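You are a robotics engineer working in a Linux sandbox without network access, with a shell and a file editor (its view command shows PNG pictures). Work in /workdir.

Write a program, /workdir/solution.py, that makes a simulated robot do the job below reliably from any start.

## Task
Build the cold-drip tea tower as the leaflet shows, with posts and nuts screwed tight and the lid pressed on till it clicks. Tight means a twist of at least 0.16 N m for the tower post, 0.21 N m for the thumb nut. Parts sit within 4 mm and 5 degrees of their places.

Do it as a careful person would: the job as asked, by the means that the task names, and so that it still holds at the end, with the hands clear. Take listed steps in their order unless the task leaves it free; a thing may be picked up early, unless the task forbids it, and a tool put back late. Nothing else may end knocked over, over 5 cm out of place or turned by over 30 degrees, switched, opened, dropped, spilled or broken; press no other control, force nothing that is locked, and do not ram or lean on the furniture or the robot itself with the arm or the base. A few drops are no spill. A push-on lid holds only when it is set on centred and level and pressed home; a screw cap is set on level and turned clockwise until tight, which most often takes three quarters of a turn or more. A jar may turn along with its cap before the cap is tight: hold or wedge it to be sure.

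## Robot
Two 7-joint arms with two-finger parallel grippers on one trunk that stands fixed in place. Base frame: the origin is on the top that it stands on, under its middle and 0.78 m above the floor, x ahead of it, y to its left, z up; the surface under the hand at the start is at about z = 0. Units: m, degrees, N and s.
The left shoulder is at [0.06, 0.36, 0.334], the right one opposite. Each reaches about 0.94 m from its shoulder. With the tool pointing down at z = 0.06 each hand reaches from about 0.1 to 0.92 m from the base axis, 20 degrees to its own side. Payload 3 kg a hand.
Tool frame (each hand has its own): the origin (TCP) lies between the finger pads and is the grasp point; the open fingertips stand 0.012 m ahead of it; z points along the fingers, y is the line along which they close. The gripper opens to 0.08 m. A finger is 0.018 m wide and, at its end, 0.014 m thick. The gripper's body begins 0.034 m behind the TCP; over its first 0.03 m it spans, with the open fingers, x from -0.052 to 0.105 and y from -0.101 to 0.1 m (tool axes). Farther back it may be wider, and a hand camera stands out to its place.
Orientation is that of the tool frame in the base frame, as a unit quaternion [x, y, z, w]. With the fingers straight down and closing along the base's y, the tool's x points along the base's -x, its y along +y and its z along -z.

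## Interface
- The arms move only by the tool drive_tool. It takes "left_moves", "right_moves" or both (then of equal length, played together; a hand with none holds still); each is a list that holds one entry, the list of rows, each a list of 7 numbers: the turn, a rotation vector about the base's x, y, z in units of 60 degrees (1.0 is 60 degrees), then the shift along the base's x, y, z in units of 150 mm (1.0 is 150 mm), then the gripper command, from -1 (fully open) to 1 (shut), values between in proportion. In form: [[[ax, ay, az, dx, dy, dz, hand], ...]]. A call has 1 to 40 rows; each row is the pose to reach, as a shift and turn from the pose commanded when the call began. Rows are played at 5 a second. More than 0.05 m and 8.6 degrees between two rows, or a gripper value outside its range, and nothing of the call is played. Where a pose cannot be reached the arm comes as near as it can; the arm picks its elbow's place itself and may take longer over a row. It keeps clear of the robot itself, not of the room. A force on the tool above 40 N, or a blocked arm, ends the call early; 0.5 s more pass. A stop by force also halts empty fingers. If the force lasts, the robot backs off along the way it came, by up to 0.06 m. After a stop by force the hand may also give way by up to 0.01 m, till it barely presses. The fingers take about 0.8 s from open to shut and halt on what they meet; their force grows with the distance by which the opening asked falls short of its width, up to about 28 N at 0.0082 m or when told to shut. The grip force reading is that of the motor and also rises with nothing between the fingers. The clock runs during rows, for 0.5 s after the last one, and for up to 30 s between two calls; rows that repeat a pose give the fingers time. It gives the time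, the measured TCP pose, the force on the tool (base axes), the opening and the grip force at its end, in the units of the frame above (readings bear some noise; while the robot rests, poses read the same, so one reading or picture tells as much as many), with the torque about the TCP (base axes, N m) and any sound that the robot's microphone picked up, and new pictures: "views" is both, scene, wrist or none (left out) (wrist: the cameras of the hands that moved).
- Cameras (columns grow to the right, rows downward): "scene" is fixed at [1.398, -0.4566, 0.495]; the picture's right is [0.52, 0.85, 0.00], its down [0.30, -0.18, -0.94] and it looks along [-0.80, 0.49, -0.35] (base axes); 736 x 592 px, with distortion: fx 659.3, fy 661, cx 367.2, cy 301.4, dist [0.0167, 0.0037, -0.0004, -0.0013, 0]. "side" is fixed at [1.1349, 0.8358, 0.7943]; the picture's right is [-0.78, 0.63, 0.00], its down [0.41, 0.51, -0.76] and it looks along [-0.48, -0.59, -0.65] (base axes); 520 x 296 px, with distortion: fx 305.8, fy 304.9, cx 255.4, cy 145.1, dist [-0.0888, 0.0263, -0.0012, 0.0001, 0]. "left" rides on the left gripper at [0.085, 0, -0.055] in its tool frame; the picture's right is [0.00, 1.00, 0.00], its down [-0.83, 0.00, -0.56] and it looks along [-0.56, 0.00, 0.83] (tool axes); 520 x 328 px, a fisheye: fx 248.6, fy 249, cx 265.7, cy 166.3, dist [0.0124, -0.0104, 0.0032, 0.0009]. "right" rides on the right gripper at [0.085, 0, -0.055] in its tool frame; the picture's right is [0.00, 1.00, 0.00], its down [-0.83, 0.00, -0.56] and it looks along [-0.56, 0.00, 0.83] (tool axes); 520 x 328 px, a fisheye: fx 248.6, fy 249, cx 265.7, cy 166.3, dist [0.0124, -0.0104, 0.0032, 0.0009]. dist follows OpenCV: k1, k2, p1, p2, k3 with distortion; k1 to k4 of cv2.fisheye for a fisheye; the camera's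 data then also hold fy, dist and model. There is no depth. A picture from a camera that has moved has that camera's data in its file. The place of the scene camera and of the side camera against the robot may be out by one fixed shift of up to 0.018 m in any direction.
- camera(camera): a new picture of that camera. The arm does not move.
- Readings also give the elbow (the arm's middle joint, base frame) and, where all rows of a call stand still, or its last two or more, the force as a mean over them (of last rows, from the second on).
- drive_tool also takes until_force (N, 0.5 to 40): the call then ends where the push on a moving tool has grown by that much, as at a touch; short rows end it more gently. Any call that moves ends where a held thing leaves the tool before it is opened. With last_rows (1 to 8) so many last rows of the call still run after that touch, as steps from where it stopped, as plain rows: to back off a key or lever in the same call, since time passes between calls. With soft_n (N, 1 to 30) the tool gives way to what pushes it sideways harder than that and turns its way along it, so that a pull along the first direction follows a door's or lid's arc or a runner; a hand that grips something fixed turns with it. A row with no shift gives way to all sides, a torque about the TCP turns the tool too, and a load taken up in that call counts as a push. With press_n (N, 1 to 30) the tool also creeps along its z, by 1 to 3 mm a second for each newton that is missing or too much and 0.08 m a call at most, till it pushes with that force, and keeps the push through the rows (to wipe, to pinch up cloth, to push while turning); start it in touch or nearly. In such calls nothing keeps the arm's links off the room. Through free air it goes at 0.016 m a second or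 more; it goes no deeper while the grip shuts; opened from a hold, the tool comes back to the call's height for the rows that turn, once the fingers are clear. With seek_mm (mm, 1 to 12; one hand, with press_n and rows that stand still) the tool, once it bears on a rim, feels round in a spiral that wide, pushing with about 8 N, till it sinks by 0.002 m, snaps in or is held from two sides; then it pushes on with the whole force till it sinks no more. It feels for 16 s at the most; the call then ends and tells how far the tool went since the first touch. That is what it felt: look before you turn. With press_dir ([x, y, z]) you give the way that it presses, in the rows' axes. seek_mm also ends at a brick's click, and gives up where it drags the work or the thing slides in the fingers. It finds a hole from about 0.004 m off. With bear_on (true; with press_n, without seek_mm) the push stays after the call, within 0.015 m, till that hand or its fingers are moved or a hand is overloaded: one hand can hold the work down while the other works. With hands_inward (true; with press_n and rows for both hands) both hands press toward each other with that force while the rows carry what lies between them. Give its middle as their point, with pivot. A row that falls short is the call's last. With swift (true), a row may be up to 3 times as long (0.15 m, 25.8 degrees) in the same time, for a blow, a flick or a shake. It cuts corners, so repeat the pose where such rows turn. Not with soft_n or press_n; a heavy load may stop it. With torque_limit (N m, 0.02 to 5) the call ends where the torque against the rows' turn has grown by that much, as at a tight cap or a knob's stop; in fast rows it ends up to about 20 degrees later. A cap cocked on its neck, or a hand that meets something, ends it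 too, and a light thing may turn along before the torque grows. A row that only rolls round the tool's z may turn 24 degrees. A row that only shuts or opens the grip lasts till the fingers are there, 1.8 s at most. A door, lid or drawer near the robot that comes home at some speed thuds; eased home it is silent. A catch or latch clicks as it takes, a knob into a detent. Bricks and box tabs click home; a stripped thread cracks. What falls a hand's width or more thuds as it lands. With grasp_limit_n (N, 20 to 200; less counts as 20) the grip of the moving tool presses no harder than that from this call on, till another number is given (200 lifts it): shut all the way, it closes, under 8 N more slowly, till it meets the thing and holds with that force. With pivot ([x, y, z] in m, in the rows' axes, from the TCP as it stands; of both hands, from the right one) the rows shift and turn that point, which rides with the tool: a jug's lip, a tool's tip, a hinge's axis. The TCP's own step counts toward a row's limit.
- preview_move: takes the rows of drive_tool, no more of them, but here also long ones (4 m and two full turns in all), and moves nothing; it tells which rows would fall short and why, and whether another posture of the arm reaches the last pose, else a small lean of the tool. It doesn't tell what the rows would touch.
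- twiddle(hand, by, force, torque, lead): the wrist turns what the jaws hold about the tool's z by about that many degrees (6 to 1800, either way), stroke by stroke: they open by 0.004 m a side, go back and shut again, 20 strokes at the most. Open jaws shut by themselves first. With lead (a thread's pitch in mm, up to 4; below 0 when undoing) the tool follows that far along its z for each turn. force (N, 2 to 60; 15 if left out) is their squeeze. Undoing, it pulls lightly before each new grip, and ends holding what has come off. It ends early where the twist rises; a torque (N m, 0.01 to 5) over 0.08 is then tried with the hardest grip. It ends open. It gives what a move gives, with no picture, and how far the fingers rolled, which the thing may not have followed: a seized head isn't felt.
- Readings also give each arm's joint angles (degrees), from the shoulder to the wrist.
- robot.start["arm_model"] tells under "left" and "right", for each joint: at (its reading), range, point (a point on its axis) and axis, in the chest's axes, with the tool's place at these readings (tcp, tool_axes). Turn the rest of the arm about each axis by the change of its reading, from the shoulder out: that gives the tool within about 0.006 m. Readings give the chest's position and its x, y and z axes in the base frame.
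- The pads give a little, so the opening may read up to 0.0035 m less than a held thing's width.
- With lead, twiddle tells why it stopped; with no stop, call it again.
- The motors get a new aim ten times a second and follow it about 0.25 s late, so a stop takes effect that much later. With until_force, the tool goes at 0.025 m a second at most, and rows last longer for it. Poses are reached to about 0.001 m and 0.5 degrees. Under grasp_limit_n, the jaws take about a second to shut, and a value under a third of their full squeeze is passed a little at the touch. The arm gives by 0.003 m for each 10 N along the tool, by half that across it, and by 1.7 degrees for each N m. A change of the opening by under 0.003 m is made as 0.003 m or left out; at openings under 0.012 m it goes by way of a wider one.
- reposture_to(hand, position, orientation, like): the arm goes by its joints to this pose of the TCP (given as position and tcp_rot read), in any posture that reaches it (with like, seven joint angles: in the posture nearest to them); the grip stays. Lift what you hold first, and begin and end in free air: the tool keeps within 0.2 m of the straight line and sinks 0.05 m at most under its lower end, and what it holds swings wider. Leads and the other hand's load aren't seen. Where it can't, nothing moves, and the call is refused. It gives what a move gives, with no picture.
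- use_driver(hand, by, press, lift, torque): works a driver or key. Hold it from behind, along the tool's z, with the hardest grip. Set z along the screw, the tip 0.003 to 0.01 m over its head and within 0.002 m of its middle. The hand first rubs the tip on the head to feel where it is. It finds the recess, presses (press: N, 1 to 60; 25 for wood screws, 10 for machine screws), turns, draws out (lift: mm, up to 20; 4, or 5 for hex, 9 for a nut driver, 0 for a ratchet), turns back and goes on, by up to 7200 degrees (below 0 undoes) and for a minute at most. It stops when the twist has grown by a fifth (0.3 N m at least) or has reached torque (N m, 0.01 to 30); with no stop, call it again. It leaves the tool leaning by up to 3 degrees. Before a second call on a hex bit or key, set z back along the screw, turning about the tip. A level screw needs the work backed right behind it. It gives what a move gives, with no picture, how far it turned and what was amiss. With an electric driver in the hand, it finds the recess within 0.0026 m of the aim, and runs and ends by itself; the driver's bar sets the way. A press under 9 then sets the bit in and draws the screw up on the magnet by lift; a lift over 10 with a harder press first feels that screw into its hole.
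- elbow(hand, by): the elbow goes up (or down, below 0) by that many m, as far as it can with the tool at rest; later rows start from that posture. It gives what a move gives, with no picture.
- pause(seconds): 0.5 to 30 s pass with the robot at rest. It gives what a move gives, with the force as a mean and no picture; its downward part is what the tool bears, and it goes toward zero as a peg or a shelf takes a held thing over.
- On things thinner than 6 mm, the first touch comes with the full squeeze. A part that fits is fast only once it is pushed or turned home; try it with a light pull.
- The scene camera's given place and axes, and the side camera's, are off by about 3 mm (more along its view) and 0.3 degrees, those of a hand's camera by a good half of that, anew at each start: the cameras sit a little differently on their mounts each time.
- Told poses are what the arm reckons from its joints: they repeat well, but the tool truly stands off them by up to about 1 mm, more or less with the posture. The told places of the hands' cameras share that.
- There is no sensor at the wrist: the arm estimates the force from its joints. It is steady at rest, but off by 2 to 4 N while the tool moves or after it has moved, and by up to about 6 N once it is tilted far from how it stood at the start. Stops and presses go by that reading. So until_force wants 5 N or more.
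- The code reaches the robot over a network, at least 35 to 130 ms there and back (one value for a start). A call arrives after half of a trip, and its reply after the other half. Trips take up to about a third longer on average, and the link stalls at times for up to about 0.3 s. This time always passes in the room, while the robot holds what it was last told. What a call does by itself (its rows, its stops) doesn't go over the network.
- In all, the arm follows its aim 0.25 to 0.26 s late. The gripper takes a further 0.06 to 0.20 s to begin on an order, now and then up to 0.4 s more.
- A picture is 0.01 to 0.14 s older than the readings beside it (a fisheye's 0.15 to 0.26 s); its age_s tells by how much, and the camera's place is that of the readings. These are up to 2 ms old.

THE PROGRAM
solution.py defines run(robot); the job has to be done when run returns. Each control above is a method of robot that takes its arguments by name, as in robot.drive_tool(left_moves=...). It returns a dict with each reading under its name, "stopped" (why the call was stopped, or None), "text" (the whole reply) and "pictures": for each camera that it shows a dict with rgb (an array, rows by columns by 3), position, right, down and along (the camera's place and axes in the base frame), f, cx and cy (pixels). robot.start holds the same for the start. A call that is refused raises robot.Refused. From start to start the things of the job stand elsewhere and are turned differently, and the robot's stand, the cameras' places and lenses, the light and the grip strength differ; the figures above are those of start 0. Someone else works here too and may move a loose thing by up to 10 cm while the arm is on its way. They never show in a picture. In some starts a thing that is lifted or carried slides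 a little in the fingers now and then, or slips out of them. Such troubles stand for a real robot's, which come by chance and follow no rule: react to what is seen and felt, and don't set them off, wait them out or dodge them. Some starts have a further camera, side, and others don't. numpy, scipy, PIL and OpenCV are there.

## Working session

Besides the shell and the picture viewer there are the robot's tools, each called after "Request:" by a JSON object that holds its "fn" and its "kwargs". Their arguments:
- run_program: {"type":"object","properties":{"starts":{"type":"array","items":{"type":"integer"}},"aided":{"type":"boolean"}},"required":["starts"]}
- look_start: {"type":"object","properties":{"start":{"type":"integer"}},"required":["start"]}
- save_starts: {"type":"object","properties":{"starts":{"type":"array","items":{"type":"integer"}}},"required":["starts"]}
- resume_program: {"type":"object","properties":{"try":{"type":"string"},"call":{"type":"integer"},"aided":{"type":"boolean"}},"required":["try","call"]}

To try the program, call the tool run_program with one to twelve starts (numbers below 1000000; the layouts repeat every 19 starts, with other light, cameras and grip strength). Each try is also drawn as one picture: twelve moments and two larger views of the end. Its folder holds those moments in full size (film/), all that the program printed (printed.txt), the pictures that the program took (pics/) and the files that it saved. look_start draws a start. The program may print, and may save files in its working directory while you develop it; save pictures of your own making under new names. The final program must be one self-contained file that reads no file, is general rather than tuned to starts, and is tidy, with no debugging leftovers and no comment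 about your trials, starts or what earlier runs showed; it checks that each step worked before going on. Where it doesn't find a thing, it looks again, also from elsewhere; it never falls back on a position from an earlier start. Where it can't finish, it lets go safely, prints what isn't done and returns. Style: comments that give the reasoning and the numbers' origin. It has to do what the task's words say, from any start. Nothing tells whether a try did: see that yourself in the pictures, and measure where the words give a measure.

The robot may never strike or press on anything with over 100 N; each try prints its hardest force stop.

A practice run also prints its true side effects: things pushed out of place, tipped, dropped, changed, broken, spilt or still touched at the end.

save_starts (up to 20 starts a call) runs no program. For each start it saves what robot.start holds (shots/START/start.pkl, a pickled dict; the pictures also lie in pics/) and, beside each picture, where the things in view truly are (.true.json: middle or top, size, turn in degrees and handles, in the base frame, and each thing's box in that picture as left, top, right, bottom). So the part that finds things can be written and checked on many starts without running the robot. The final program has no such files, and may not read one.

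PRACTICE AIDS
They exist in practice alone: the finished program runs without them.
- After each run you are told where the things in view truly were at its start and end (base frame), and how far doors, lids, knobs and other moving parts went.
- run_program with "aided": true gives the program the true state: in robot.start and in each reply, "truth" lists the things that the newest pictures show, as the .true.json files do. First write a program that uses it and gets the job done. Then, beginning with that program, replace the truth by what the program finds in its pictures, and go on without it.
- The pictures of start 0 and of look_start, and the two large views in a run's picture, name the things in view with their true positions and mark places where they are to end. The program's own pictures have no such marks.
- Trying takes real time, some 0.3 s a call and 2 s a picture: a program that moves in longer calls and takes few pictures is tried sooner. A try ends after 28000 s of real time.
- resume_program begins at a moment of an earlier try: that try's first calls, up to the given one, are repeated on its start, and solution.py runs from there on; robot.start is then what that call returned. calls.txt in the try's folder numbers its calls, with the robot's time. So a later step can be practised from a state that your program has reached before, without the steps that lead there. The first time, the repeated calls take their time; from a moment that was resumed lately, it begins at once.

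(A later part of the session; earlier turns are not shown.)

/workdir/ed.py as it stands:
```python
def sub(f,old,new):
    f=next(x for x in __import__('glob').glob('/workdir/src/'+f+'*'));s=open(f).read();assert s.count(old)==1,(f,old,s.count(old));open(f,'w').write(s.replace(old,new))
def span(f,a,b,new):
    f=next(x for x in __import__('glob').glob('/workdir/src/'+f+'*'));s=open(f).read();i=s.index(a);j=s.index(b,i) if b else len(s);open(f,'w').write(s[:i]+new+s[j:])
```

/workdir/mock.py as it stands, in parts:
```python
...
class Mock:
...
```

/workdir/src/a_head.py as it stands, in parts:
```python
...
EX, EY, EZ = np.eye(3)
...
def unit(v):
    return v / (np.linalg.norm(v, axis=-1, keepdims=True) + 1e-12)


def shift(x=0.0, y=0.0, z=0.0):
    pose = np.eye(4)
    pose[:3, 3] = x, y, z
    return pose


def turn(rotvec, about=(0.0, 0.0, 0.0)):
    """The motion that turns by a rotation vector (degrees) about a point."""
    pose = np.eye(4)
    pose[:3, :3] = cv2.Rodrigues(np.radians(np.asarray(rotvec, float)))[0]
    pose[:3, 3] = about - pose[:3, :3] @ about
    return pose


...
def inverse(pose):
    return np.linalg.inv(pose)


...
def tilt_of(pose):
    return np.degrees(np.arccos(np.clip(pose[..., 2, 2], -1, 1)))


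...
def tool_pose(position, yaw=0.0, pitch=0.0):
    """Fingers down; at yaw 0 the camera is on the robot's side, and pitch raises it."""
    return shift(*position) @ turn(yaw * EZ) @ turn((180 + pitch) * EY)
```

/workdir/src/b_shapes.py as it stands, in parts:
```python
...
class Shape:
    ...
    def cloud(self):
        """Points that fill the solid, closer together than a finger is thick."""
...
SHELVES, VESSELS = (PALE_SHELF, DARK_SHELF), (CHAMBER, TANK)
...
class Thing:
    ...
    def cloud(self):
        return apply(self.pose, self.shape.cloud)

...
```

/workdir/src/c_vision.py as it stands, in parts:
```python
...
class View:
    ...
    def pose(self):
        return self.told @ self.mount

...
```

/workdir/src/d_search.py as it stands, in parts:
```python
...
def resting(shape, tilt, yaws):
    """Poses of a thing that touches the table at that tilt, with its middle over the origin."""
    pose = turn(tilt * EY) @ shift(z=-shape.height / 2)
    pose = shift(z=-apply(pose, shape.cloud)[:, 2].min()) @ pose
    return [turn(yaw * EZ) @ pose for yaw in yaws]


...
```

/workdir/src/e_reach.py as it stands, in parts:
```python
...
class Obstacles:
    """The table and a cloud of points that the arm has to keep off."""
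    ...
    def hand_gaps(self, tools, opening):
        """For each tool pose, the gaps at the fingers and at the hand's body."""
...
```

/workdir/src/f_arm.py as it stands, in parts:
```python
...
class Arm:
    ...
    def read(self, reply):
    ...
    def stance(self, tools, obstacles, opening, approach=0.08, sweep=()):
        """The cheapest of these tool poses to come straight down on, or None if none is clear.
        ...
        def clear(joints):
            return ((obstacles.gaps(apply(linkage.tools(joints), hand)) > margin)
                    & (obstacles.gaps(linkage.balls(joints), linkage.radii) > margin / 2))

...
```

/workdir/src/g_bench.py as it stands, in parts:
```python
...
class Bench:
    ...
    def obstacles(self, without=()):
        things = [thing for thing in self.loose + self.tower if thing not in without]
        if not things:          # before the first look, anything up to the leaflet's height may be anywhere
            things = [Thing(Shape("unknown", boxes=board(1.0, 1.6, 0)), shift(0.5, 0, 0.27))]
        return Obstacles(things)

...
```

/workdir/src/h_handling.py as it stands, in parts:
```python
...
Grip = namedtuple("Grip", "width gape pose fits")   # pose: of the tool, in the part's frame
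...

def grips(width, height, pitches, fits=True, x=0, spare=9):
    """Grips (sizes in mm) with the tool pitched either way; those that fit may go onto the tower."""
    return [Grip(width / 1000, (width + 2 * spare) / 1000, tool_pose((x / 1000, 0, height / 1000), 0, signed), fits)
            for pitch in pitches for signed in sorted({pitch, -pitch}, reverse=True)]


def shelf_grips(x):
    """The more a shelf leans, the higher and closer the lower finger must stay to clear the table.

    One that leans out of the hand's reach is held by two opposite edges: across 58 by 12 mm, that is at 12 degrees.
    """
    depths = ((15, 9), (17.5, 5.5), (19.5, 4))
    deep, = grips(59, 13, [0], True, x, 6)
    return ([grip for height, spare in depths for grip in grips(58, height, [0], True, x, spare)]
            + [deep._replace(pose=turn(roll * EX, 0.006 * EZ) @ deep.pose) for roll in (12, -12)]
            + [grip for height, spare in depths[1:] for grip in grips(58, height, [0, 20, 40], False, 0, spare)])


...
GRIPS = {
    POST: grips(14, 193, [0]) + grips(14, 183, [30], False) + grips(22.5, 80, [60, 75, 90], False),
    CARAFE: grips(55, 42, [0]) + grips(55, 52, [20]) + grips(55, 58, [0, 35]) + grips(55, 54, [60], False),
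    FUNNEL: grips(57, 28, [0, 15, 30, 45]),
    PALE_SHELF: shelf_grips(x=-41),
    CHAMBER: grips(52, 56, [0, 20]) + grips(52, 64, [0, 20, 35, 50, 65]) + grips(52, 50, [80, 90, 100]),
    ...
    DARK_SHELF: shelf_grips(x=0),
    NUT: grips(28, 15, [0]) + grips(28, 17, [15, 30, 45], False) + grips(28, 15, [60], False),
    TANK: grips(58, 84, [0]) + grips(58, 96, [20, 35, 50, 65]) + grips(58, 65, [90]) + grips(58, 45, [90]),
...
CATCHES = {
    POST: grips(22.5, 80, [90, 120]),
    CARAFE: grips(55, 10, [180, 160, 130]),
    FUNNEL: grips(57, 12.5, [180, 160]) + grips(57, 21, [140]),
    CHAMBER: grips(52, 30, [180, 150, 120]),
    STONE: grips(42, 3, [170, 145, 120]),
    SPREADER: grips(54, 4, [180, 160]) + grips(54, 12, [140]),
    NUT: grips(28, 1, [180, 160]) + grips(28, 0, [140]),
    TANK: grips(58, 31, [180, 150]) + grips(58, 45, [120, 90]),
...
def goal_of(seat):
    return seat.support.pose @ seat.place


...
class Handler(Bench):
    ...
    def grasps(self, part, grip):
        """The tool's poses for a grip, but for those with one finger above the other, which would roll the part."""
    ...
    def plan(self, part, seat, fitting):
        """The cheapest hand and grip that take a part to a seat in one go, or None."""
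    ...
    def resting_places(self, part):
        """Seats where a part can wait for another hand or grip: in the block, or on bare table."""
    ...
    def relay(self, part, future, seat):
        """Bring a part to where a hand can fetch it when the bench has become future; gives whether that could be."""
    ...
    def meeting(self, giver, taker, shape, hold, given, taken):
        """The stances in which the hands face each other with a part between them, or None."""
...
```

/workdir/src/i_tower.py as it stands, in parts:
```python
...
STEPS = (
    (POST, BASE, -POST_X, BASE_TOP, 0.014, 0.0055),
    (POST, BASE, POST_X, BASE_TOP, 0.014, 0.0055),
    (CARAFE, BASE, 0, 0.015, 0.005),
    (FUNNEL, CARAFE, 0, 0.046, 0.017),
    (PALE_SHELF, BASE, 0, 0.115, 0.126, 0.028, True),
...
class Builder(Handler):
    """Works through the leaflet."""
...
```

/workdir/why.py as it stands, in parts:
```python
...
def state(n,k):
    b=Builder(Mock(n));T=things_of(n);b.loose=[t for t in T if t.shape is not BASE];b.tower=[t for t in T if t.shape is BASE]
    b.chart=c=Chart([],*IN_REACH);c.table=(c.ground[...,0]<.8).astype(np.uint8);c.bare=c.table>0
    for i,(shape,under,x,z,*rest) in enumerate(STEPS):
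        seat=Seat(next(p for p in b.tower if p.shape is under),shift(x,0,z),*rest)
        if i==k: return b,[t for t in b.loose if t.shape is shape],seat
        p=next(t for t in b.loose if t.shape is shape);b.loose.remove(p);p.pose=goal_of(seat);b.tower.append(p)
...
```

```bash
cd /workdir && cat src/d_search.py
```

```text
# ---------------------------------------------------------------- finding things on the table

class Chart:
    """Several views laid over each other on level planes above a patch of the table.

    An outline is sharp only on the plane at its own height, where all views agree on it;
    reflections and things of another height smear out.
    """
    CELL = 0.002

    def __init__(self, views, low, high):
        xs, ys = (np.arange(a, b, self.CELL) for a, b in zip(low, high))
        self.ground = np.dstack([*np.meshgrid(xs, ys), np.zeros((len(ys), len(xs)))])
        self.views, self.corners = views, (low, high)
        self.fields = {}

    def layers(self, z):
        """Each view's picture of the plane at height z, and a weight that favours steep, near sight."""
        rows, columns = self.ground.shape[:2]
        coarse = cv2.resize(self.ground, (columns // 3, rows // 3)) + z * EZ
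        for view in self.views:
            ray = view.eye - coarse
            steep = np.clip(unit(ray)[..., 2], 0, 1) ** 3 / np.linalg.norm(ray, axis=-1)
            pixels, steep = (cv2.resize(a.astype(np.float32), (columns, rows))
                             for a in (view.project(coarse), steep))
            yield (cv2.remap(view.image, pixels, None, cv2.INTER_LINEAR),
                   cv2.remap(view.open_area, pixels, None, cv2.INTER_NEAREST) * steep)

    def edges(self, z):
        level = round(z / 0.004)
        if level not in self.fields:
            total, weights = 0, 0.2
            for image, weight in self.layers(level * 0.004):
                total = total + edge_field(image, 2.5 * View.FAINT) * weight[..., None]
                weights = weights + weight
            self.fields[level] = total * (self.table / weights)[..., None]
        return self.fields[level]

    def matches(self, z, points, tangents):
        """For each cell, how well a level outline at height z, centred there, is borne out."""
        cells = np.round(points[:, :2] / self.CELL).astype(int)
        half = np.abs(cells).max()
        kernel = np.zeros((2 * half + 1, 2 * half + 1, 2), np.float32)
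        np.add.at(kernel, (cells[:, 1] + half, cells[:, 0] + half), -doubled(tangents) / len(points))
        return sum(cv2.filter2D(self.edges(z)[..., k], -1, kernel[..., k], borderType=cv2.BORDER_CONSTANT)
                   for k in (0, 1))

    def colour(self, z):
        """The plane's colour, taken from the darker views: a glint on the table is in few of them."""
        total, weights = 0, 1e-9
        for image, weight in self.layers(z):
            weight = weight / (image.sum(2) / 100 + 0.3) ** 2
            total, weights = total + image * weight[..., None], weights + weight
        return cv2.GaussianBlur(total / weights[..., None], (0, 0), 2)

    def best(self, poses, scores, count):
        """The likeliest of the poses shifted along the table, given a chart of scores for each; 2 cm apart."""
        top, which = -np.inf, 0
        for index, score in enumerate(scores):
            top, which = np.maximum(top, score), np.where(score > top, index, which)
        rows, columns = np.nonzero((top >= cv2.dilate(top, np.ones((21, 21)))) * self.table)
        return [shift(*self.ground[rows[k], columns[k]]) @ poses[which[rows[k], columns[k]]]
                for k in np.argsort(-top[rows, columns])[:count]]

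    def by_edges(self, shape, poses, count):
        """Where the edges that a shape shows from above are borne out, in layers up to 0.12 m."""
        def score(pose):
            points, tangents = shape.edges(apply(inverse(pose), EZ), 0.002)
            points, tangents = apply(pose, points), unit((tangents @ pose[:3, :3].T)[:, :2])
            layer = np.round(points[:, 2] / 0.008)
            return sum(np.mean(part) * self.matches(points[part, 2].mean(), points[part], tangents[part])
                       for part in (layer == k for k in range(16)) if np.mean(part) > 0.1)
        return self.best(poses, map(score, poses), count)

    def by_patch(self, image, footprint, yaws, count):
        """Where an image of the table is brighter on a footprint than in the 2.4 cm around it."""
        def score(pose):
            cells = np.round(apply(pose, footprint)[:, :2] / self.CELL).astype(int)
            half = np.abs(cells).max() + 15
            inside = np.zeros((2 * half + 1, 2 * half + 1), np.float32)
            inside[cells[:, 1] + half, cells[:, 0] + half] = 1
            inside = cv2.morphologyEx(inside, cv2.MORPH_CLOSE, np.ones((7, 7)))
            around = cv2.dilate(inside, cv2.getStructuringElement(cv2.MORPH_ELLIPSE, (25, 25))) - inside
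            return cv2.filter2D(image.astype(np.float32), -1, inside / inside.sum() - around / around.sum(),
                                borderType=cv2.BORDER_CONSTANT)
        poses = [turn(yaw * EZ) for yaw in yaws]
        return self.best(poses, map(score, poses), count)

    @cached_property
    def bare(self):
        """True where the table itself shows: it is redder than all but the dark shelf."""
        colour = self.colour(0) + 2
        return colour[..., 0] > 1.3 * colour[..., 1]

    @cached_property
    def table(self):
        """1 within the table's rim; on the robot's side it goes on to the end of the chart."""
        solid = cv2.morphologyEx(self.bare.astype(np.uint8), cv2.MORPH_OPEN, np.ones((5, 5)))
        rims = cv2.findContours(solid, cv2.RETR_EXTERNAL, cv2.CHAIN_APPROX_SIMPLE)[0]
        if not rims:
            raise Failed("the table is not to be seen")
        rim = max(rims, key=cv2.contourArea)
        return cv2.fillConvexPoly(0 * solid, cv2.convexHull(np.vstack([rim, rim * np.int32([0, 1])])), 1)

    def clear_of(self, things):
        """0 under the things, 1 elsewhere."""
        clear = np.ones(self.ground.shape[:2], np.uint8)
        for thing in things:
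            cells = (thing.cloud() - self.ground[0, 0])[:, :2] / self.CELL
            cv2.fillConvexPoly(clear, cv2.convexHull(cells.astype(np.int32)), 0)
        return clear

    def free_spots(self, things, radius, offsets):
        """The roomiest spot of each 4 cm square, if the table is free within the radius at these offsets from it."""
        room = cv2.distanceTransform(self.bare * self.table * self.clear_of(things), cv2.DIST_L2, 3) * self.CELL
        room = np.min([np.roll(room, cells, (1, 0)) for cells in (-offsets[:, :2] / self.CELL).astype(int)], 0)
        squares = (self.ground[..., :2] // 0.04).astype(int) @ (100, 1)
        cells = tuple(np.transpose(maximum_position(room, squares, np.unique(squares))))
        return self.ground[cells][room[cells] > radius]

    def blackness(self, z):
        """1 where all views are as dark as the table but not brown; a white glint doesn't change red less blue."""
        total, weights = 0, 0.3
        for image, weight in self.layers(z):
            red, green, blue = cv2.split(cv2.GaussianBlur(image, (0, 0), 1.5))
            wood = self.bare & (weight > 0)
            if wood.any():
                brown, bright = (tone / max(np.median(tone[wood]), 1) for tone in (red - blue, green))
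                total = total + weight * np.clip(1.5 - 2 * brown, 0, 1) * np.clip(2.3 - bright, 0, 1)
                weights = weights + weight
        return total / weights * self.table


def spins(shape):
    """The turns about its own axis that leave a shape looking the same."""
    return np.array([turn(yaw * EZ) for yaw in range(0, 360, 10 if shape.is_round else 180)])


def resting(shape, tilt, yaws):
    """Poses of a thing that touches the table at that tilt, with its middle over the origin."""
    pose = turn(tilt * EY) @ shift(z=-shape.height / 2)
    pose = shift(z=-apply(pose, shape.cloud)[:, 2].min()) @ pose
    return [turn(yaw * EZ) @ pose for yaw in yaws]


def freedom(thing):
    """How a thing on the table may be off: shelves lean on their rest, toppled things on anything."""
    toppled = thing.shape.is_round and tilt_of(thing.pose) > 1
    return LOOSE if toppled or thing.shape in SHELVES else STANDING


def nearest_views(thing, views, count=6):
    corners = thing.cloud()[::len(thing.shape.cloud) // 12]
    return sorted(views, key=lambda v: -v.shows(corners).mean() / np.linalg.norm(v.eye - thing.middle))[:count]


def judge(thing, views, screens=()):
    """Rate the thing's pose by its edges, and by its colours, which can halve the rating."""
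    tints = [likeness(colour, stuff) for stuff, colour in colours(thing, views, screens).items()]
    thing.match = agreement([thing], views, screens=screens)[0] * (1 + np.prod(tints)) / 2


def settle(guess, views, slack=None, screens=()):
    """Fit a guess to the pictures and rate it."""
    views, floor = nearest_views(guess, views), guess.cloud()[:, 2].min()
    slack = freedom(guess) if slack is None else slack
    fit([guess], views, slack, screens, (9, 7, 6, 5, 4, 3, 2, 1.5) if slack is LOOSE else (4, 3, 2))
    judge(guess, views, screens)
    if guess.shape.is_round:        # a fit that has left its support, or sunk into the table, is a chance match
        lowest = guess.cloud()[:, 2].min()
        guess.match *= 0.5 + 0.5 / (1 + ((lowest - floor) / 0.01) ** 4 + (min(lowest, 0) / 0.004) ** 4)
    return guess


def overlap(a, b):
    """Whether two things claim the same place."""
    small, large = sorted((a.cloud(), b.cloud()), key=len)
    within = (small[:, 2] > large[:, 2].min()) & (small[:, 2] < large[:, 2].max())
    return (np.mean(cKDTree(large[:, :2]).query(small[:, :2])[0] < 0.006) > 0.5
            and within.any() and np.ptp(small[within, 2]) > 0.005)


def alike(a, b):
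    """Whether two things are one and the same, as far as an overview can tell."""
    return (a.shape is b.shape and np.linalg.norm(a.middle - b.middle) < 0.01
            and np.linalg.norm(swing(a.pose[:3, 2], b.pose[:3, 2])) < 10)


def stands_in_block(thing):
    """A post would hardly, and a vessel cannot, stand upright anywhere else."""
    return thing.shape in BLOCK_SEATS and tilt_of(thing.pose) < 5 and thing.pose[2, 3] > 0.002


def ranked(things):
    return sorted(things, key=lambda thing: -thing.match)


def choose(guesses, wanted, known):
    """Give each wanted shape its best guess, the surest first, on a spot that is still free."""
    wanted, chosen = list(wanted), []
    for guess in ranked(guesses):
        rivals = [thing for thing in (*known, *chosen)
                  if not (thing.shape is BLOCK and guess.shape in BLOCK_SEATS)]
        if guess.match > SEEN and guess.shape in wanted and not any(overlap(guess, r) for r in rivals):
            wanted.remove(guess.shape)
            chosen.append(guess)
    return chosen


def find_leaflet(chart):
    """The chart gives the line of the paper's lower edge; its sides tell where along that line it stands."""
    paper = Chart([view.paper() for view in chart.views], *chart.corners)
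    paper.table = cv2.erode(chart.table, np.ones((15, 15)))     # the floor beyond the rim is pale too
    guesses = [Thing(LEAFLET, pose)
               for pose in paper.by_edges(LEAFLET, resting(LEAFLET, LEAFLET_LEAN, range(-60, 61, 2)), 8)]
    for guess, step in product(guesses, (0.005, 0.002)):
        views = [view.blurred(guess.middle, step) for view in nearest_views(guess, paper.views)]
        slide([guess], views, np.outer(step * np.arange(-30, 31), guess.pose[:3, 1]))
        fit([guess], paper.views, STANDING, reaches=(12, 9, 6))
    return ranked(settle(guess, paper.views) for guess in guesses)[0]


def scenery(chart):
    """The tall things that only stand there.

    Teapot and beaker mirror the table and hardly show an edge: they are found as black patches,
    the beaker's being its mouth, which has a rim.
    """
    place, = chart.by_patch(chart.blackness(0.06), TEAPOT.cloud, range(0, 180, 10), 1)
    leaflet, teapot = find_leaflet(chart), Thing(TEAPOT, place)
    mouths = chart.by_patch(chart.blackness(BEAKER.height) * chart.clear_of([teapot]), BEAKER.cloud, [0], 3)
    rim = ranked(settle(Thing(BEAKER_RIM, pose), chart.views, screens=[leaflet]) for pose in mouths)[0]
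    return [leaflet, teapot, Thing(BEAKER, rim.pose)]


def chart_guesses(chart, shape):
    """Where the chart shows a thing's edges as they are when it stands, or those of a lying post."""
    poses = resting(shape, 0, [0] if shape.is_round else range(0, 180, 4))
    if shape in SHELVES:        # they lie on the table, on a 12 mm rest, or on other things
        poses = np.concatenate([shift(z=z) @ poses for z in (0.008, 0.028)])
    places = chart.by_edges(shape, poses, 6 if shape.is_round else 3)
    if shape is POST:
        places += chart.by_edges(POST, resting(POST, 90, range(0, 360, 5)), 4)
    return [Thing(shape, pose) for pose in places]


def seated_guesses(chart, block):
    """The parts that may stand in the block. They and its empty holes tell which way round it stands."""
    ways = [[settle(Thing(BLOCK, pose), chart.views),
             *(settle(Thing(shape, pose @ seat), chart.views) for shape in BLOCK_SEATS for seat in BLOCK_SEATS[shape])]
            for pose in block.pose @ spins(BLOCK)]
    right_way, *parts = max(ways, key=lambda way: sum(max(thing.match - SEEN, 0) for thing in way))
    block.pose = right_way.pose
    return parts


def search(chart, wanted, known, before=()):
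    """Find things of the wanted shapes: standing on the table, in the parts block, or as they were before."""
    guesses = [guess for shape in dict.fromkeys(wanted) for guess in chart_guesses(chart, shape)]
    guesses += [copy(thing) for thing in before if thing.shape in wanted]
    guesses = [settle(guess, chart.views) for guess in guesses]
    for block in choose(guesses, [BLOCK], known):
        guesses += seated_guesses(chart, block)
    return choose(guesses, wanted, known)


def hiding_places(chart, shape, known):
    """Sets of spots on which a fallen part may lie: by unexplained patches of its colour, and on boards."""
    coloured = showing(chart.colour(min(shape.height / 2, 0.025)), [*shape.patches][-1])
    coloured = cv2.morphologyEx(coloured, cv2.MORPH_CLOSE, np.ones((11, 11)))       # over print and bands
    coloured = cv2.morphologyEx(coloured, cv2.MORPH_TOPHAT, np.ones((45, 45)))      # no part is 9 cm wide
    for place in chart.by_patch(coloured * chart.table * chart.clear_of(known), shape.cloud, [0], 8):
        yield place[:3, 3] + level_shifts(0.028, 0.004)
    for thing in known:
        if thing.shape in (BASE, BLOCK, *SHELVES):
            low, high, _ = thing.shape.boxes[0]
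            yield apply(thing.pose, lattice(spaced(low[0], high[0], 0.004), spaced(low[1], high[1], 0.004), [high[2]]))


def tumbled_guesses(shape, views, spots, count, screens=()):
    """The poses that agree best, each at another tilt, of a part that lies any way up on any of the spots."""
    middle, best = spots.mean(0), []
    rough = [view.blurred(middle, 0.0012) for view in nearest_views(Thing(shape, shift(*middle)), views, 4)]
    for tilt in range(0, 181, 18) if shape.is_round else [0]:
        yaws = spaced(0, 360, 18 / (np.sin(np.radians(tilt)) + 0.01))[1:] if shape.is_round else range(0, 180, 4)
        tried = [Thing(shape, shift(*middle) @ pose) for pose in resting(shape, tilt, yaws)]
        for thing in tried:
            thing.match = slide([thing], rough, spots - middle, screens)
        best.append(ranked(tried)[0])
    return [settle(thing, views, LOOSE, screens) for thing in ranked(best)[:count]]
```

```bash
cd /workdir && cat why.py | tail -12 && cat > rec.py <<'E'
"""rec.py [names]: share of random fallen poses from which a part can be recovered (planning only)"""
from why import *
from scipy.spatial import ConvexHull
class Done(Exception): pass
def tilts(shape):
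    P=np.array([(s*r,z) for d in shape.drums for r,z in((d.r_low,d.low),(d.r_high,d.high)) for s in(1,-1)])
    h=ConvexHull(P);w=np.array([(d.high-d.low)*(d.r_low+d.r_high)**(1 if d.stuff=='glass' else 2)*(.024 if d.stuff=='glass' else 1) for d in shape.drums]);c=np.array([0,w@[np.mean(d[:2]) for d in shape.drums]/w.sum()]);o=set()
    for (i,j),e in zip(h.simplices,h.equations):
        t=(c-P[i])@unit(P[j]-P[i])
        if -.003<t<np.linalg.norm(P[j]-P[i])+.003: o.add(round(np.degrees(np.arccos(-e[1]))))
    return sorted(o)
def job(a):
    k,tilt,seed=a;rng=np.random.default_rng(seed);b,parts,seat=state(seed%19,k);part=parts[0];shape=part.shape
    others=[t for t in b.loose+b.tower if t is not part];O=Obstacles(others);home=part.middle
    for _ in range(999):
        p=home+(b.tower[0].middle-home)*rng.uniform(0,1)+rng.normal(0,.07,3)
        if shape.is_round: part.pose=shift(*p[:2])@resting(shape,tilt,[rng.uniform(0,360)])[0]
        else:
            part.pose=shift(*p[:2])@turn(rng.uniform(0,360)*EZ)@turn(tilt*EX);part.pose[2,3]-=part.cloud()[:,2].min()
        if O.tree.query(part.cloud())[0].min()>.012 and p[0]<.85: break
    def pick(*a): raise Done(sys._getframe(1).f_locals.get('giver') and 'H' or 'R')
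    b.pick=pick
    if b.plan(part,seat,True): return 'D'
    try: b.relay(part,b,seat)
    except Done as e: return str(e)
    return '.'
if __name__=='__main__':
    from multiprocessing import Pool
    cv2.setNumThreads(1);N=int(os.environ.get('N',8));P=Pool(2)
    for k,s in enumerate(STEPS):
        shape=s[0]
        if k in(0,9) or (sys.argv[1:] and not any(a in shape.name for a in sys.argv[1:])): continue
        for t in (tilts(shape) if shape.is_round else (0,90)):
            if t or os.environ.get('ALL'): t0=time.time();print(shape.name,t,''.join(P.map(job,[(k,t,100+i) for i in range(N)],1)),'%.0fs'%(time.time()-t0),flush=True)
E
timeout 560 python3 rec.py
```

```text
    ok=sp>3
    if not ok.any(): return 'IK'
    hk=ok&(h[:,0]>.0005)&(h[:,1]>.0035)
    return 'ik%d f%.0f b%.0f hand%d arm%.0f'%(ok.sum(),h[ok,0].max()*1e3,h[ok,1].max()*1e3,hk.sum(),g[hk if hk.any() else ok].max()*1e3)
if __name__=='__main__':
  for a in sys.argv[1:]:
    n,k=map(int,a.split(','));b,parts,seat=state(n,k);print('==',a,'base',b.tower[0].pose[:2,3])
    for p in parts:
        print(p.name,p.middle,'tilt',round(float(tilt_of(p.pose))),'xz,yz',p.pose[2,:2],'near',[(t.name,int(1e3*cKDTree(t.cloud()).query(p.cloud())[0].min())) for t in b.loose+b.tower if t is not p and cKDTree(t.cloud()).query(p.cloud())[0].min()<.06])
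        for g in GRIPS[p.shape]:
            tools=p.pose@spins(p.shape)@g.pose;tools=tools[np.abs(tools[:,2,1])<.35]
            print('  ',round(float(180-tilt_of(g.pose))),[why(arm,tools,b.obstacles(),gape(g)) for arm in b.arms],[bool(b.landing(arm,p.shape,inverse(g.pose),seat,b.obstacles([p]),g.width+.01)) for arm in b.arms] if g.fits else '')
tower post 90 ........ 194s
tower post 180 RHRRRRRH 206s
```

```bash
cd /workdir && grep -n -B8 -A6 'Setback' runs/029_start87/log.txt | cut -c1-200; grep -n -B6 -A4 'met something' runs/029_start92/log.txt | cut -c1-230
```

```text
188-  #656 v150 hold water tank m0.74 slip[0.2 0.2 0. ] piv[ 0.4  0.  -0. ] err[-0.4  0.1 -0.4] trueT0 
189-  #659 v151 hold water tank m0.56 slip[ 0.  -0.   0.4] piv[ 0.  -0.2 -0. ] err[-0.9 -0.2  0.1] trueT0 
190-  #661 v152 hold water tank m0.56 slip[ 0.1 -0.3 -0.1] piv[-0.  0.  0.] err[-1.  -0.2 -0. ] trueT0 
191-  #661 v152 check_load tower base m0.67/0.43 d[-0.5 -0.7 -0.6] T0.1 err[-0.5 -0.6 -0.6] trueT0 
192-  #664 v153 hold water tank m0.56 slip[-0.4  0.  -0.4] piv[ 0.1 -0.1 -0. ] err[-1.  -0.6 -0. ] trueT0 
193-  #664 v153 check_load tower base m0.68/0.43 d[ 0.4  0.1 -0.6] T0.1 err[-0.1 -0.6 -0.6] trueT0 
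194-  #667 v154 seen_in tower base m0.64/0.42 d[-0.3  0.3 -0.5] T0.1 err[-0.4 -0.3 -0.5] trueT0 
195-  #667 v154 seen_in water tank m0.62/0.21 d[ 0.  -0.3  0.6] T0.2 err[-0.3 -0.4  0. ] trueT0 
196:Setback: no hand can get the tank lid to its place.
197-#698 survey base 64; leafl 38 T60; teapo 0; beake 0; block 93; bowl 76; bowl 74; lid 72; bowl 69
198-#698 PICK relay tank lid [ 0.653 -0.     0.015] left pitch15 h32 cost1.9
199-  #701 v169 pick tank lid m0.79/0.19 d[ 1.2  0.4 -0.2] T0.0 err[ 0.4 -0.7 -1. ] trueT0 
200-  #703 v170 pick tank lid m0.75/0.18 d[-0.   0.1  0.6] T0.0 err[ 0.4 -0.6 -0.4] trueT0 
201-  #703 v170 pick tank lid m0.79/0.21 d[-0.1  0.   0.1] T0.0 err[ 0.3 -0.6 -0.4] trueT0 
202-  #708 v171 hold tank lid m0.59 slip[ 0.4 -0.5  0.1] piv[-0.  -0.2 -0. ] err[-0.4 -0.5  0. ] trueT0 
148-  #477 v120 seen_in tower base m0.73/0.43 d[-0.2  0.   0.1] T0.1 err[-0.4  0.3  0.1] trueT0 
149-  #477 v120 seen_in drip spreader m0.67/0.25 d[-0.6 -0.3  1.4] T0.2 err[-0.9  0.1  1.6] trueT0 
150-#477 PICK fit_next dark shelf [0.595 0.385 0.012] left pitch12 h13 cost1.1
151-  #482 v121 pick dark shelf m0.90/0.63 d[0.7 0.6 0.1] T12.9 err[0.5 0.7 0.2] trueT13 
152-  #484 v122 pick dark shelf m0.86/0.51 d[-0.1  0.  -0.2] T13.2 err[ 0.4  0.8 -0. ] trueT13 
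153-  #484 v122 pick dark shelf m0.90/0.58 d[0. 0. 0.] T13.0 err[ 0.4  0.8 -0. ] trueT13 
154:Setback: the left hand met something beside the dark shelf.
155-#519 survey base 73; leafl 58 T60; teapo 0; beake 0; block 94; shelf 85 T12; tank 83; nut 82; bowl 76; lid 75; nut 72; bowl 70; bowl 67
156-#519 PICK fit_next dark shelf [0.594 0.385 0.012] left pitch0 h20 cost3.3
157-  #522 v137 pick dark shelf m0.87/0.54 d[0.5 0.7 0.4] T13.2 err[-0.2  0.8  0. ] trueT13 
158-  #524 v138 pick dark shelf m0.84/0.50 d[ 0.2  0.2 -0.2] T13.0 err[-0.   0.9 -0.2] trueT13 
```

```bash
cd /workdir && sed -i 's/^    b.pick=pick$/    b.pick=pick;rp=list(b.resting_places(part));b.resting_places=lambda p:rp[:3]+rp[3::8]/' rec.py && N=6 timeout 570 python3 rec.py carafe funnel shelf chamber stone spreader nut tank; sed -n 484,490p runs/029_start92/spy.txt | cut -c1-260
```

```text
tea carafe 49 RDDRDD 42s
tea carafe 90 .R.HRR 103s
tea carafe 180 HHHHHH 102s
steel funnel 48 ..RRDR 115s
steel funnel 87 ..HHRH 119s
#484 t986 look<pick<_devpk<fit_next l [0.5954, 0.3858, 0.043] F[1.3, -0.4, -0.7] T[0.21, 0.18, -0.12] w0.0702 g0.1 q[-1, 28, -1, 129, 2, 21, 83] 
#485 t987 move<pick<_devpk<fit_next l [0.5954, 0.3855, 0.0417] F[0.7, -0.7, -0.6] T[0.07, 0.17, -0.04] w0.0702 g0.0 q[-1, 29, -1, 129, 2, 21, 84] 
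#486 t989 lower<pick<_devpk<fit_next l [0.5961, 0.386, 0.0242] F[0.7, 0.8, -1.0] T[-0.24, 0.18, -0.09] w0.0702 g0.1 q[-1, 31, -1, 128, 2, 19, 83] {'stopped': "stopped in row 5 (left hand): the force on the tool changed by as much as was asked; the commanded po
#487 t990 lower<pick<_devpk<fit_next l [0.5962, 0.3858, 0.024] F[0.0, -0.1, 1.2] T[0.09, 0.13, -0.38] w0.0699 g0.1 q[-1, 31, -2, 128, 2, 19, 84] {'stopped': "stopped in row 2 (left hand): the force on the tool changed by as much as was asked; the commanded pos
#488 t991 set_fingers<let_go<free_hands<build l [0.5962, 0.3858, 0.0241] F[0.5, -0.3, -0.4] T[0.08, 0.2, -0.35] w0.0799 g0.1 q[-1, 31, -2, 128, 2, 19, 84] 
#489 t992 let_go<free_hands<build<run l [0.5947, 0.3862, 0.0837] F[-0.3, -0.4, -1.2] T[0.06, 0.0, -0.35] w0.0799 g0.0 q[0, 22, -3, 131, 2, 26, 84] 
#490 t996 take_posture<travel<visit<park l [0.3597, 0.6297, 0.4199] F[-0.3, -0.7, -0.3] T[0.31, -0.14, -0.1] w0.0799 g0.2 q[-40, -28, -1, 134, -1, 74, -42] 
```

```bash
cd /workdir && cat > rec0.py <<'E'
"""which grips clear the table for each stable pose (free surroundings)"""
from rec import *
b=Builder(Mock(0))
def ok(part,g):
    T=b.grasps(part,g);T=T[tilt_of(T)>85]
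    if not len(T): return None
    h=Obstacles([part]).hand_gaps(shift(z=0)@T,g.gape);k=(h[:,0]>.0005)&(h[:,1]>.0035)
    return f"L{180-tilt_of(T[k]).max():.0f}f{h[k,0].max()*1e3:.0f}" if k.any() else None
def name(g): return f"{np.sign(g.pose[0,2]+1e-9)*-(180-tilt_of(g.pose)):.0f}@{g.pose[2,3]*1e3:.0f}"
for shape in GRIPS:
    for t in (tilts(shape) if shape.is_round else (90,)):
        if not t: continue
        part=Thing(shape,shift(.5)@(resting(shape,t,[0])[0] if shape.is_round else turn(t*EX)));part.pose[2,3]-=part.cloud()[:,2].min()
        up=Thing(shape,shift(.5,0,.01*(shape in VESSELS)))
        print(shape.name,t,' '.join(f"{name(g)}:{r}{'' if ok(up,g) else '!'}" for g in GRIPS[shape] if (r:=ok(part,g))),'| C',' '.join(f"{name(g)}:{r}" for g in CATCHES.get(shape,()) if (r:=ok(part,g))))
E
python3 rec0.py
```

```text
tower post 90  | C 
tower post 180 90@80:L90f9 -90@80:L90f9! | C 90@80:L90f9 -90@80:L90f9 120@80:L60f9 -120@80:L60f9
tea carafe 49 -0@42:L49f9 20@52:L29f9 -20@52:L29f9 -0@58:L49f9 35@58:L14f9 -35@58:L14f9 60@54:L11f9 -60@54:L11f9! | C 
tea carafe 90 -35@58:L55f9 60@54:L30f9 -60@54:L30f9! | C 130@10:L40f9
tea carafe 180  | C -180@10:L0f9 -180@10:L0f9 160@10:L20f9 -160@10:L20f9 -130@10:L50f9
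steel funnel 48 -0@28:L48f9 15@28:L33f9 -15@28:L33f9 30@28:L18f9 -30@28:L18f9 45@28:L3f9 -45@28:L3f9! | C 
steel funnel 87 -30@28:L57f9 -45@28:L42f9! | C 140@21:L53f9
steel funnel 180  | C -180@12:L0f2 -180@12:L0f2
pale shelf 90  | C 
leaf chamber 48 -0@56:L48f9 20@56:L28f9 -20@56:L28f9 -0@64:L48f9 20@64:L28f9 -20@64:L28f9 35@64:L13f9 -35@64:L13f9 50@64:L2f9 -50@64:L2f9 65@64:L17f9 -65@64:L17f9! 80@50:L32f9 -80@50:L32f9! 90@50:L42f9 100@50:L52f9! | C 
leaf chamber 53 -0@56:L53f9 20@56:L33f9 -20@56:L33f9 -0@64:L53f9 20@64:L33f9 -20@64:L33f9 35@64:L18f9 -35@64:L18f9 50@64:L3f9 -50@64:L3f9 65@64:L12f9 -65@64:L12f9! 80@50:L27f9 -80@50:L27f9! 90@50:L37f9 -90@50:L37f9! 100@50:L47f9! | C 
leaf chamber 90 -35@64:L55f9 -50@64:L40f9 65@64:L25f9 -65@64:L25f9! 80@50:L10f9 -80@50:L10f9! 90@50:L0f9 -90@50:L0f9! 100@50:L10f9! -100@50:L10f9! | C 150@30:L60f9 120@30:L30f9 -120@30:L30f9
leaf chamber 180  | C -180@30:L0f9 -180@30:L0f9 150@30:L30f9 -150@30:L30f9 -120@30:L60f9
filter stone 90 -45@36:L45f6! | C 145@3:L55f6 120@3:L30f6 -120@3:L30f6
filter stone 116  | C 170@3:L54f5 145@3:L29f5 -145@3:L29f5 120@3:L4f8 -120@3:L4f8
filter stone 180  | C 170@3:L10f9 -170@3:L10f9 145@3:L35f9 -145@3:L35f9 -120@3:L60f9
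drip spreader 90 -30@20:L60f9! -45@20:L45f9! | C 140@12:L50f9
drip spreader 180  | C -180@4:L0f2 -180@4:L0f2
dark shelf 90  | C 
thumb nut 38 -0@15:L38f2 15@17:L23f4 -15@17:L23f4 30@17:L8f6 -30@17:L8f6! 45@17:L7f6 -45@17:L7f6! 60@15:L22f3! -60@15:L22f3! | C 
thumb nut 90  | C 
thumb nut 180  | C -180@1:L0f2 -180@1:L0f2
water tank 90 -35@96:L55f9 -50@96:L40f9 65@96:L25f9 -65@96:L25f9 90@65:L0f9 -90@65:L0f9! 90@45:L0f9! -90@45:L0f9! | C 150@31:L60f9 90@45:L0f9 -90@45:L0f9
water tank 180 -90@45:L90f9! | C 150@31:L30f9 -150@31:L30f9 -90@45:L90f9
tank lid 66 -0@29:L66f2 -15@32:L51f3 30@32:L36f2 -30@32:L36f2 45@32:L21f2 -45@32:L21f2! | C 120@9:L54f9
tank lid 90 -30@32:L60f2 -45@32:L45f2! | C 140@9:L50f9 120@9:L30f9 -120@9:L30f9
tank lid 142  | C -180@9:L38f8 -180@9:L38f8 160@9:L18f9 -160@9:L18f9 140@9:L2f9 -140@9:L2f9 120@9:L22f8 -120@9:L22f8
tank lid 180  | C -180@9:L0f9 -180@9:L0f9 160@9:L20f7 -160@9:L20f7 -140@9:L40f7
```

```bash
cd /workdir; for d in runs/0{14,15,22,26,27,28,29}_start*; do s=$(grep -h 'slipped\|not seen in the fing' $d/log.txt | sed 's/Setback: the //; s/ has slipped.*//; s/ is not seen.*/?/' | tr '\n' ','); [ -n "$s" ] && echo "${d#runs/} $s $(tail -1 $d/log.txt | cut -c1-30)"; done; cat p2.py | head -50
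```

```text
022_start12 filter stone, The tea tower is built.
022_start14 pale shelf, The tea tower is built.
022_start8 pale shelf, The tea tower is built.
026_start39 dark shelf,thumb nut, The tea tower is built.
026_start40 steel funnel, The tea tower is built.
027_start44 dark shelf, The tea tower is built.
027_start57 thumb nut, The tea tower is built.
028_start61 leaf chamber,dark shelf, Not done: fit the dark shelf, 
028_start63 tank lid, The tea tower is built.
029_start84 drip spreader,thumb nut, Not done: fit the thumb nut, f
029_start89 thumb nut, The tea tower is built.
029_start92 tank lid, The tea tower is built.
def probe(robot):
    b=restore(robot,['015_start11','016_start11','017_start11'],191);b.parked=set()
    done=[t for t in b.loose if t.shape in(FUNNEL,LID,SPREADER) or t.shape is NUT and t.pose[1,3]>0]
    mh=Handler.measure_hold
    for sh in (STONE,CARAFE,NUT):
      try:
        part=max((t for t in b.loose if t.shape is sh and t not in done),key=lambda t:t.pose[1,3]);top=GRIPS[sh][0];under=grips(CATCHES[sh][0].width*1000,CATCHES[sh][0].pose[2,3]*1000,[180])[0]
        if sh is STONE:
            giver,taker=b.arms;giver.load=None;giver.asked=.05;taker.load=part;taker.asked=0;taker.hold=inverse(under.pose)
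        else:
          for giver,taker in permutations(b.arms):
            pick=giver.stance(b.grasps(part,top),b.obstacles(),top.gape)
            if pick: break
          if not pick: continue
          b.measure_hold=lambda a,v:mh(b,a,v) if a is giver else None
          b.pick(part,Plan(0,giver,top,pick));b.hand_over(giver,taker,top,under)
        tilt={STONE:160,CARAFE:125,NUT:125}[sh]
        for rest in b.resting_places(part):
            ob=b.obstacles(without=[part])
            st=taker.stance(np.concatenate([shift(z=.012)@goal_of(rest)@p@spins(sh)[::3]@inverse(taker.hold) for p in resting(sh,tilt,range(0,360,60))]),ob,under.gape)
            if st: break
        taker.travel(st,ob,.03);taker.lower(st.tool);b.let_go(taker);taker.look();done.append(part)
      except (Exception,robot.Refused) as e:
        print('FAIL',e);b.free_hands()
    for a in b.arms: b.overview(a)
    for t in done:
        p=t.middle*(1,1,0)+(0,0,.02);TAG[0]=t.name;b.close_looks(min(b.arms,key=lambda a:np.linalg.norm(p-a.linkage.shoulder)),p)
```

```bash
cd /workdir && python3 - <<'E'
from ed import *
span('h_','def grips(width','def shelf_grips','''def grips(width, height, pitches, fits=True, x=0, spare=9, back=0):
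    """Grips (sizes in mm) with the tool pitched either way; those that fit may go onto the tower.

    On a thin part that lies on the table, the tool stays back from the axis so that the fingertips clear.
    """
    return [Grip(width / 1000, (width + 2 * spare) / 1000,
                 tool_pose((x / 1000, 0, height / 1000), 0, signed) @ shift(z=-back / 1000), fits)
            for pitch in pitches for signed in sorted({pitch, -pitch}, reverse=True)]


''')
sub('h_','grips(22.5, 80, [60, 75, 90], False),','grips(22.5, 80, [60, 75, 90], False, back=6),')
sub('h_','grips(28, 17, [15, 30, 45], False) + grips(28, 15, [60], False),','grips(28, 17, [15, 30, 45], False) + grips(27, 13, [40, 50], False, back=7.5),')
sub('h_','POST: grips(22.5, 80, [90, 120]),','POST: grips(22.5, 80, [90, 120], back=6),')
sub('h_','NUT: grips(28, 1, [180, 160]) + grips(28, 0, [140]),','NUT: grips(28, 1, [180, 160]) + grips(27, 7, [140, 120], back=7),')
E
grep -n -A3 'def shelf_grips' src/h_handling.py | head; python3 rec0.py | grep 'post\|nut'; N=6 timeout 500 python3 rec.py post nut
```

```text
17:def shelf_grips(x):
18-    """The more a shelf leans, the higher and closer the lower finger must stay to clear the table.
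19-
20-    One that leans out of the hand's reach is held by two opposite edges: across 58 by 12 mm, that is at 12 degrees.
tower post 90 -60@83:L30f2 75@82:L15f3 -75@82:L15f3! 90@80:L0f5 -90@80:L0f5! | C 90@80:L0f5 -90@80:L0f5 120@77:L30f2
tower post 180 90@80:L90f9 -90@80:L90f9! | C 90@80:L90f9 -90@80:L90f9 120@77:L60f9 -120@77:L60f9
thumb nut 38 -0@15:L38f2 15@17:L23f4 -15@17:L23f4 30@17:L8f6 -30@17:L8f6! 45@17:L7f6 -45@17:L7f6! 40@19:L2f9 -40@19:L2f9! 50@18:L12f9 -50@18:L12f9! | C 
thumb nut 90 -40@19:L50f4! -50@18:L40f4! | C 140@2:L50f3 120@3:L30f5
thumb nut 180  | C -180@1:L0f2 -180@1:L0f2
tower post 90 R....R 29s
tower post 180 RHRRRR 54s
thumb nut 38 DDRRRD 16s
thumb nut 90 ...H.. 41s
thumb nut 180 .....H 48s
```

```bash
cd /workdir && python3 - <<'E'
s=open('rec.py').read()
s=s.replace("    return '.'\n","""    n=sum(bool(b.plan(Thing(shape,goal_of(r)),seat,True)) for r in b.resting_places(part));top=GRIPS[shape][0]
    g=sum(bool(a.stance(b.grasps(part,g),b.obstacles(),g.gape)) for g in GRIPS[shape] for a in b.arms)
    c=[(g,a,o) for g in CATCHES.get(shape,()) for a,o in permutations(b.arms) if a.stance(b.grasps(part,g),b.obstacles(),g.gape)]
    m=sum(bool(b.meeting(a,o,shape,inverse(g.pose),g,top)) for g,a,o in c)
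    near=sorted((int(1e3*cKDTree(t.cloud()).query(part.cloud())[0].min()),t.name.split()[-1]) for t in others)[:2]
    return f"[rests{n} g{g} c{len(c)} m{m} {p[0]:.2f},{p[1]:.2f} {' '.join(b+str(a) for a,b in near)}]"
""")
open('rec.py','w').write(s)
E
N=6 timeout 560 python3 rec.py post nut
```

```text
tower post 90 R[rests6 g0 c0 m0 0.64,-0.05 stone12 tank19][rests7 g0 c0 m0 0.67,-0.12 stone27 chamber35][rests9 g0 c0 m0 0.64,0.18 nut18 base49][rests8 g0 c0 m0 0.34,-0.16 block23 chamber70]R 39s
tower post 180 RHRRRR 55s
thumb nut 38 DDRRRD 15s
thumb nut 90 [rests8 g2 c0 m0 0.75,0.26 base48 post102][rests6 g2 c0 m0 0.69,0.28 base62 post111][rests8 g0 c0 m0 0.84,0.18 tank100 base164]H[rests8 g0 c0 m0 0.72,0.10 base64 post95][rests10 g2 c1 m0 0.71,0.26 base113 post165] 53s
thumb nut 180 [rests8 g0 c0 m0 0.75,0.26 base48 post101][rests6 g0 c0 m0 0.69,0.28 base63 post112][rests8 g0 c0 m0 0.84,0.18 tank101 base166][rests7 g0 c0 m0 0.52,0.21 base31 post46][rests8 g0 c0 m0 0.72,0.10 base62 post96]H 64s
```

```bash
cd /workdir && python3 - <<'E'
import glob,re
for d in sorted(glob.glob('runs/02[26789]_start*')):
    if 'slipped' not in open(d+'/log.txt').read(): continue
    names=re.findall(r'the (.*) has slipped',open(d+'/log.txt').read());L=open(d+'/spy.txt').read().split('\n');k=0;t0=0
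    for i,l in enumerate(L):
        m=re.match(r'#(\d+) t(\d+) (\S+) . (\[.*?\]).* w([\d.]+)',l)
        if not m: continue
        if m[3].startswith('set_fingers<grip<pick'): t0=int(m[2]);p0=m[4]
        if 'left the tool' in l or float(m[5])<.003:
            ex=[e for e in re.findall(r'#(\d+) EXAMINE (.*?) (\[.*?\]).*-> (T\d+)',open(d+'/log.txt').read()) if int(e[0])>int(m[1]) and k<len(names) and e[1]==names[k]][:1]
            print(d[5:],names[k:k+1],int(m[2])-t0,'s',m[3][:28],p0,m[4],ex and ex[0][2:]);k+=1
E
```

```text
022_start12 ['filter stone'] 1 s move<pick<_devpk<fit_next [0.4533, -0.4325, 0.0417] [0.453, -0.432, 0.0867] ('[ 0.452 -0.437  0.019]', 'T0')
022_start14 ['pale shelf'] 1 s move<pick<_devpk<fit_next [0.7033, 0.5081, 0.0263] [0.7037, 0.5082, 0.0855] ('[0.71  0.472 0.017]', 'T0')
022_start8 ['pale shelf'] 2 s move<pick<_devpk<fit_next [0.5482, 0.4368, 0.0272] [0.5481, 0.4367, 0.0869] ('[0.556 0.399 0.018]', 'T0')
026_start39 ['dark shelf'] 8 s take_posture<travel<carry_to [0.4689, 0.3137, 0.0277] [0.4998, 0.1995, 0.2879] ('[0.547 0.47  0.014]', 'T5')
026_start39 ['thumb nut'] 2 s move<pick<_devpk<fit_next [0.4007, -0.0203, 0.0147] [0.3999, -0.02, 0.0747] ('[0.406 0.015 0.007]', 'T179')
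026_start40 ['steel funnel'] 9 s move<carry_to<set_down<fit_n [0.6978, -0.0907, 0.0277] [0.6478, 0.1997, 0.1637] ('[ 0.649 -0.536  0.013]', 'T50')
027_start44 ['dark shelf'] 26 s move<travel<carry_to<set_dow [0.5858, 0.4518, 0.0262] [0.5578, 0.2053, 0.3025] ('[0.54  0.21  0.214]', 'T10')
027_start57 ['thumb nut'] 2 s move<pick<_devpk<relay [0.6826, 0.2325, 0.0148] [0.6821, 0.2324, 0.0694] ('[0.691 0.191 0.007]', 'T180')
028_start61 ['leaf chamber'] 2 s move<pick<_devpk<fit_next [0.7276, -0.1836, 0.0476] [0.7281, -0.1833, 0.107] ('[ 0.784 -0.153  0.029]', 'T90')
028_start61 ['dark shelf'] 6 s take_posture<travel<carry_to [0.6218, 0.4418, 0.0271] [0.6728, 0.1147, 0.4843] ('[ 0.78  -0.643  0.024]', 'T25')
028_start63 ['tank lid'] 2 s move<pick<_devpk<relay [0.7863, -0.1354, 0.0313] [0.7861, -0.1353, 0.0912] ('[ 0.788 -0.147  0.016]', 'T0')
029_start84 ['drip spreader'] 2 s move<pick<_devpk<fit_next [0.6872, -0.0618, 0.0195] [0.687, -0.0617, 0.0798] ('[ 0.673 -0.05   0.009]', 'T0')
029_start84 ['thumb nut'] 6 s take_posture<travel<carry_to [0.6144, -0.1599, 0.0155] [0.5966, -0.0277, 0.2232] ('[ 0.623 -0.051  0.008]', 'T91')
029_start89 ['thumb nut'] 2 s move<pick<_devpk<relay [0.7771, 0.135, 0.0158] [0.7769, 0.1353, 0.0756] ('[0.777 0.135 0.007]', 'T0')
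029_start92 ['tank lid'] 8 s take_posture<travel<carry_to [0.6802, -0.4821, 0.0295] [0.7059, -0.4039, 0.3371] ('[ 0.705 -0.402  0.016]', 'T1')
```

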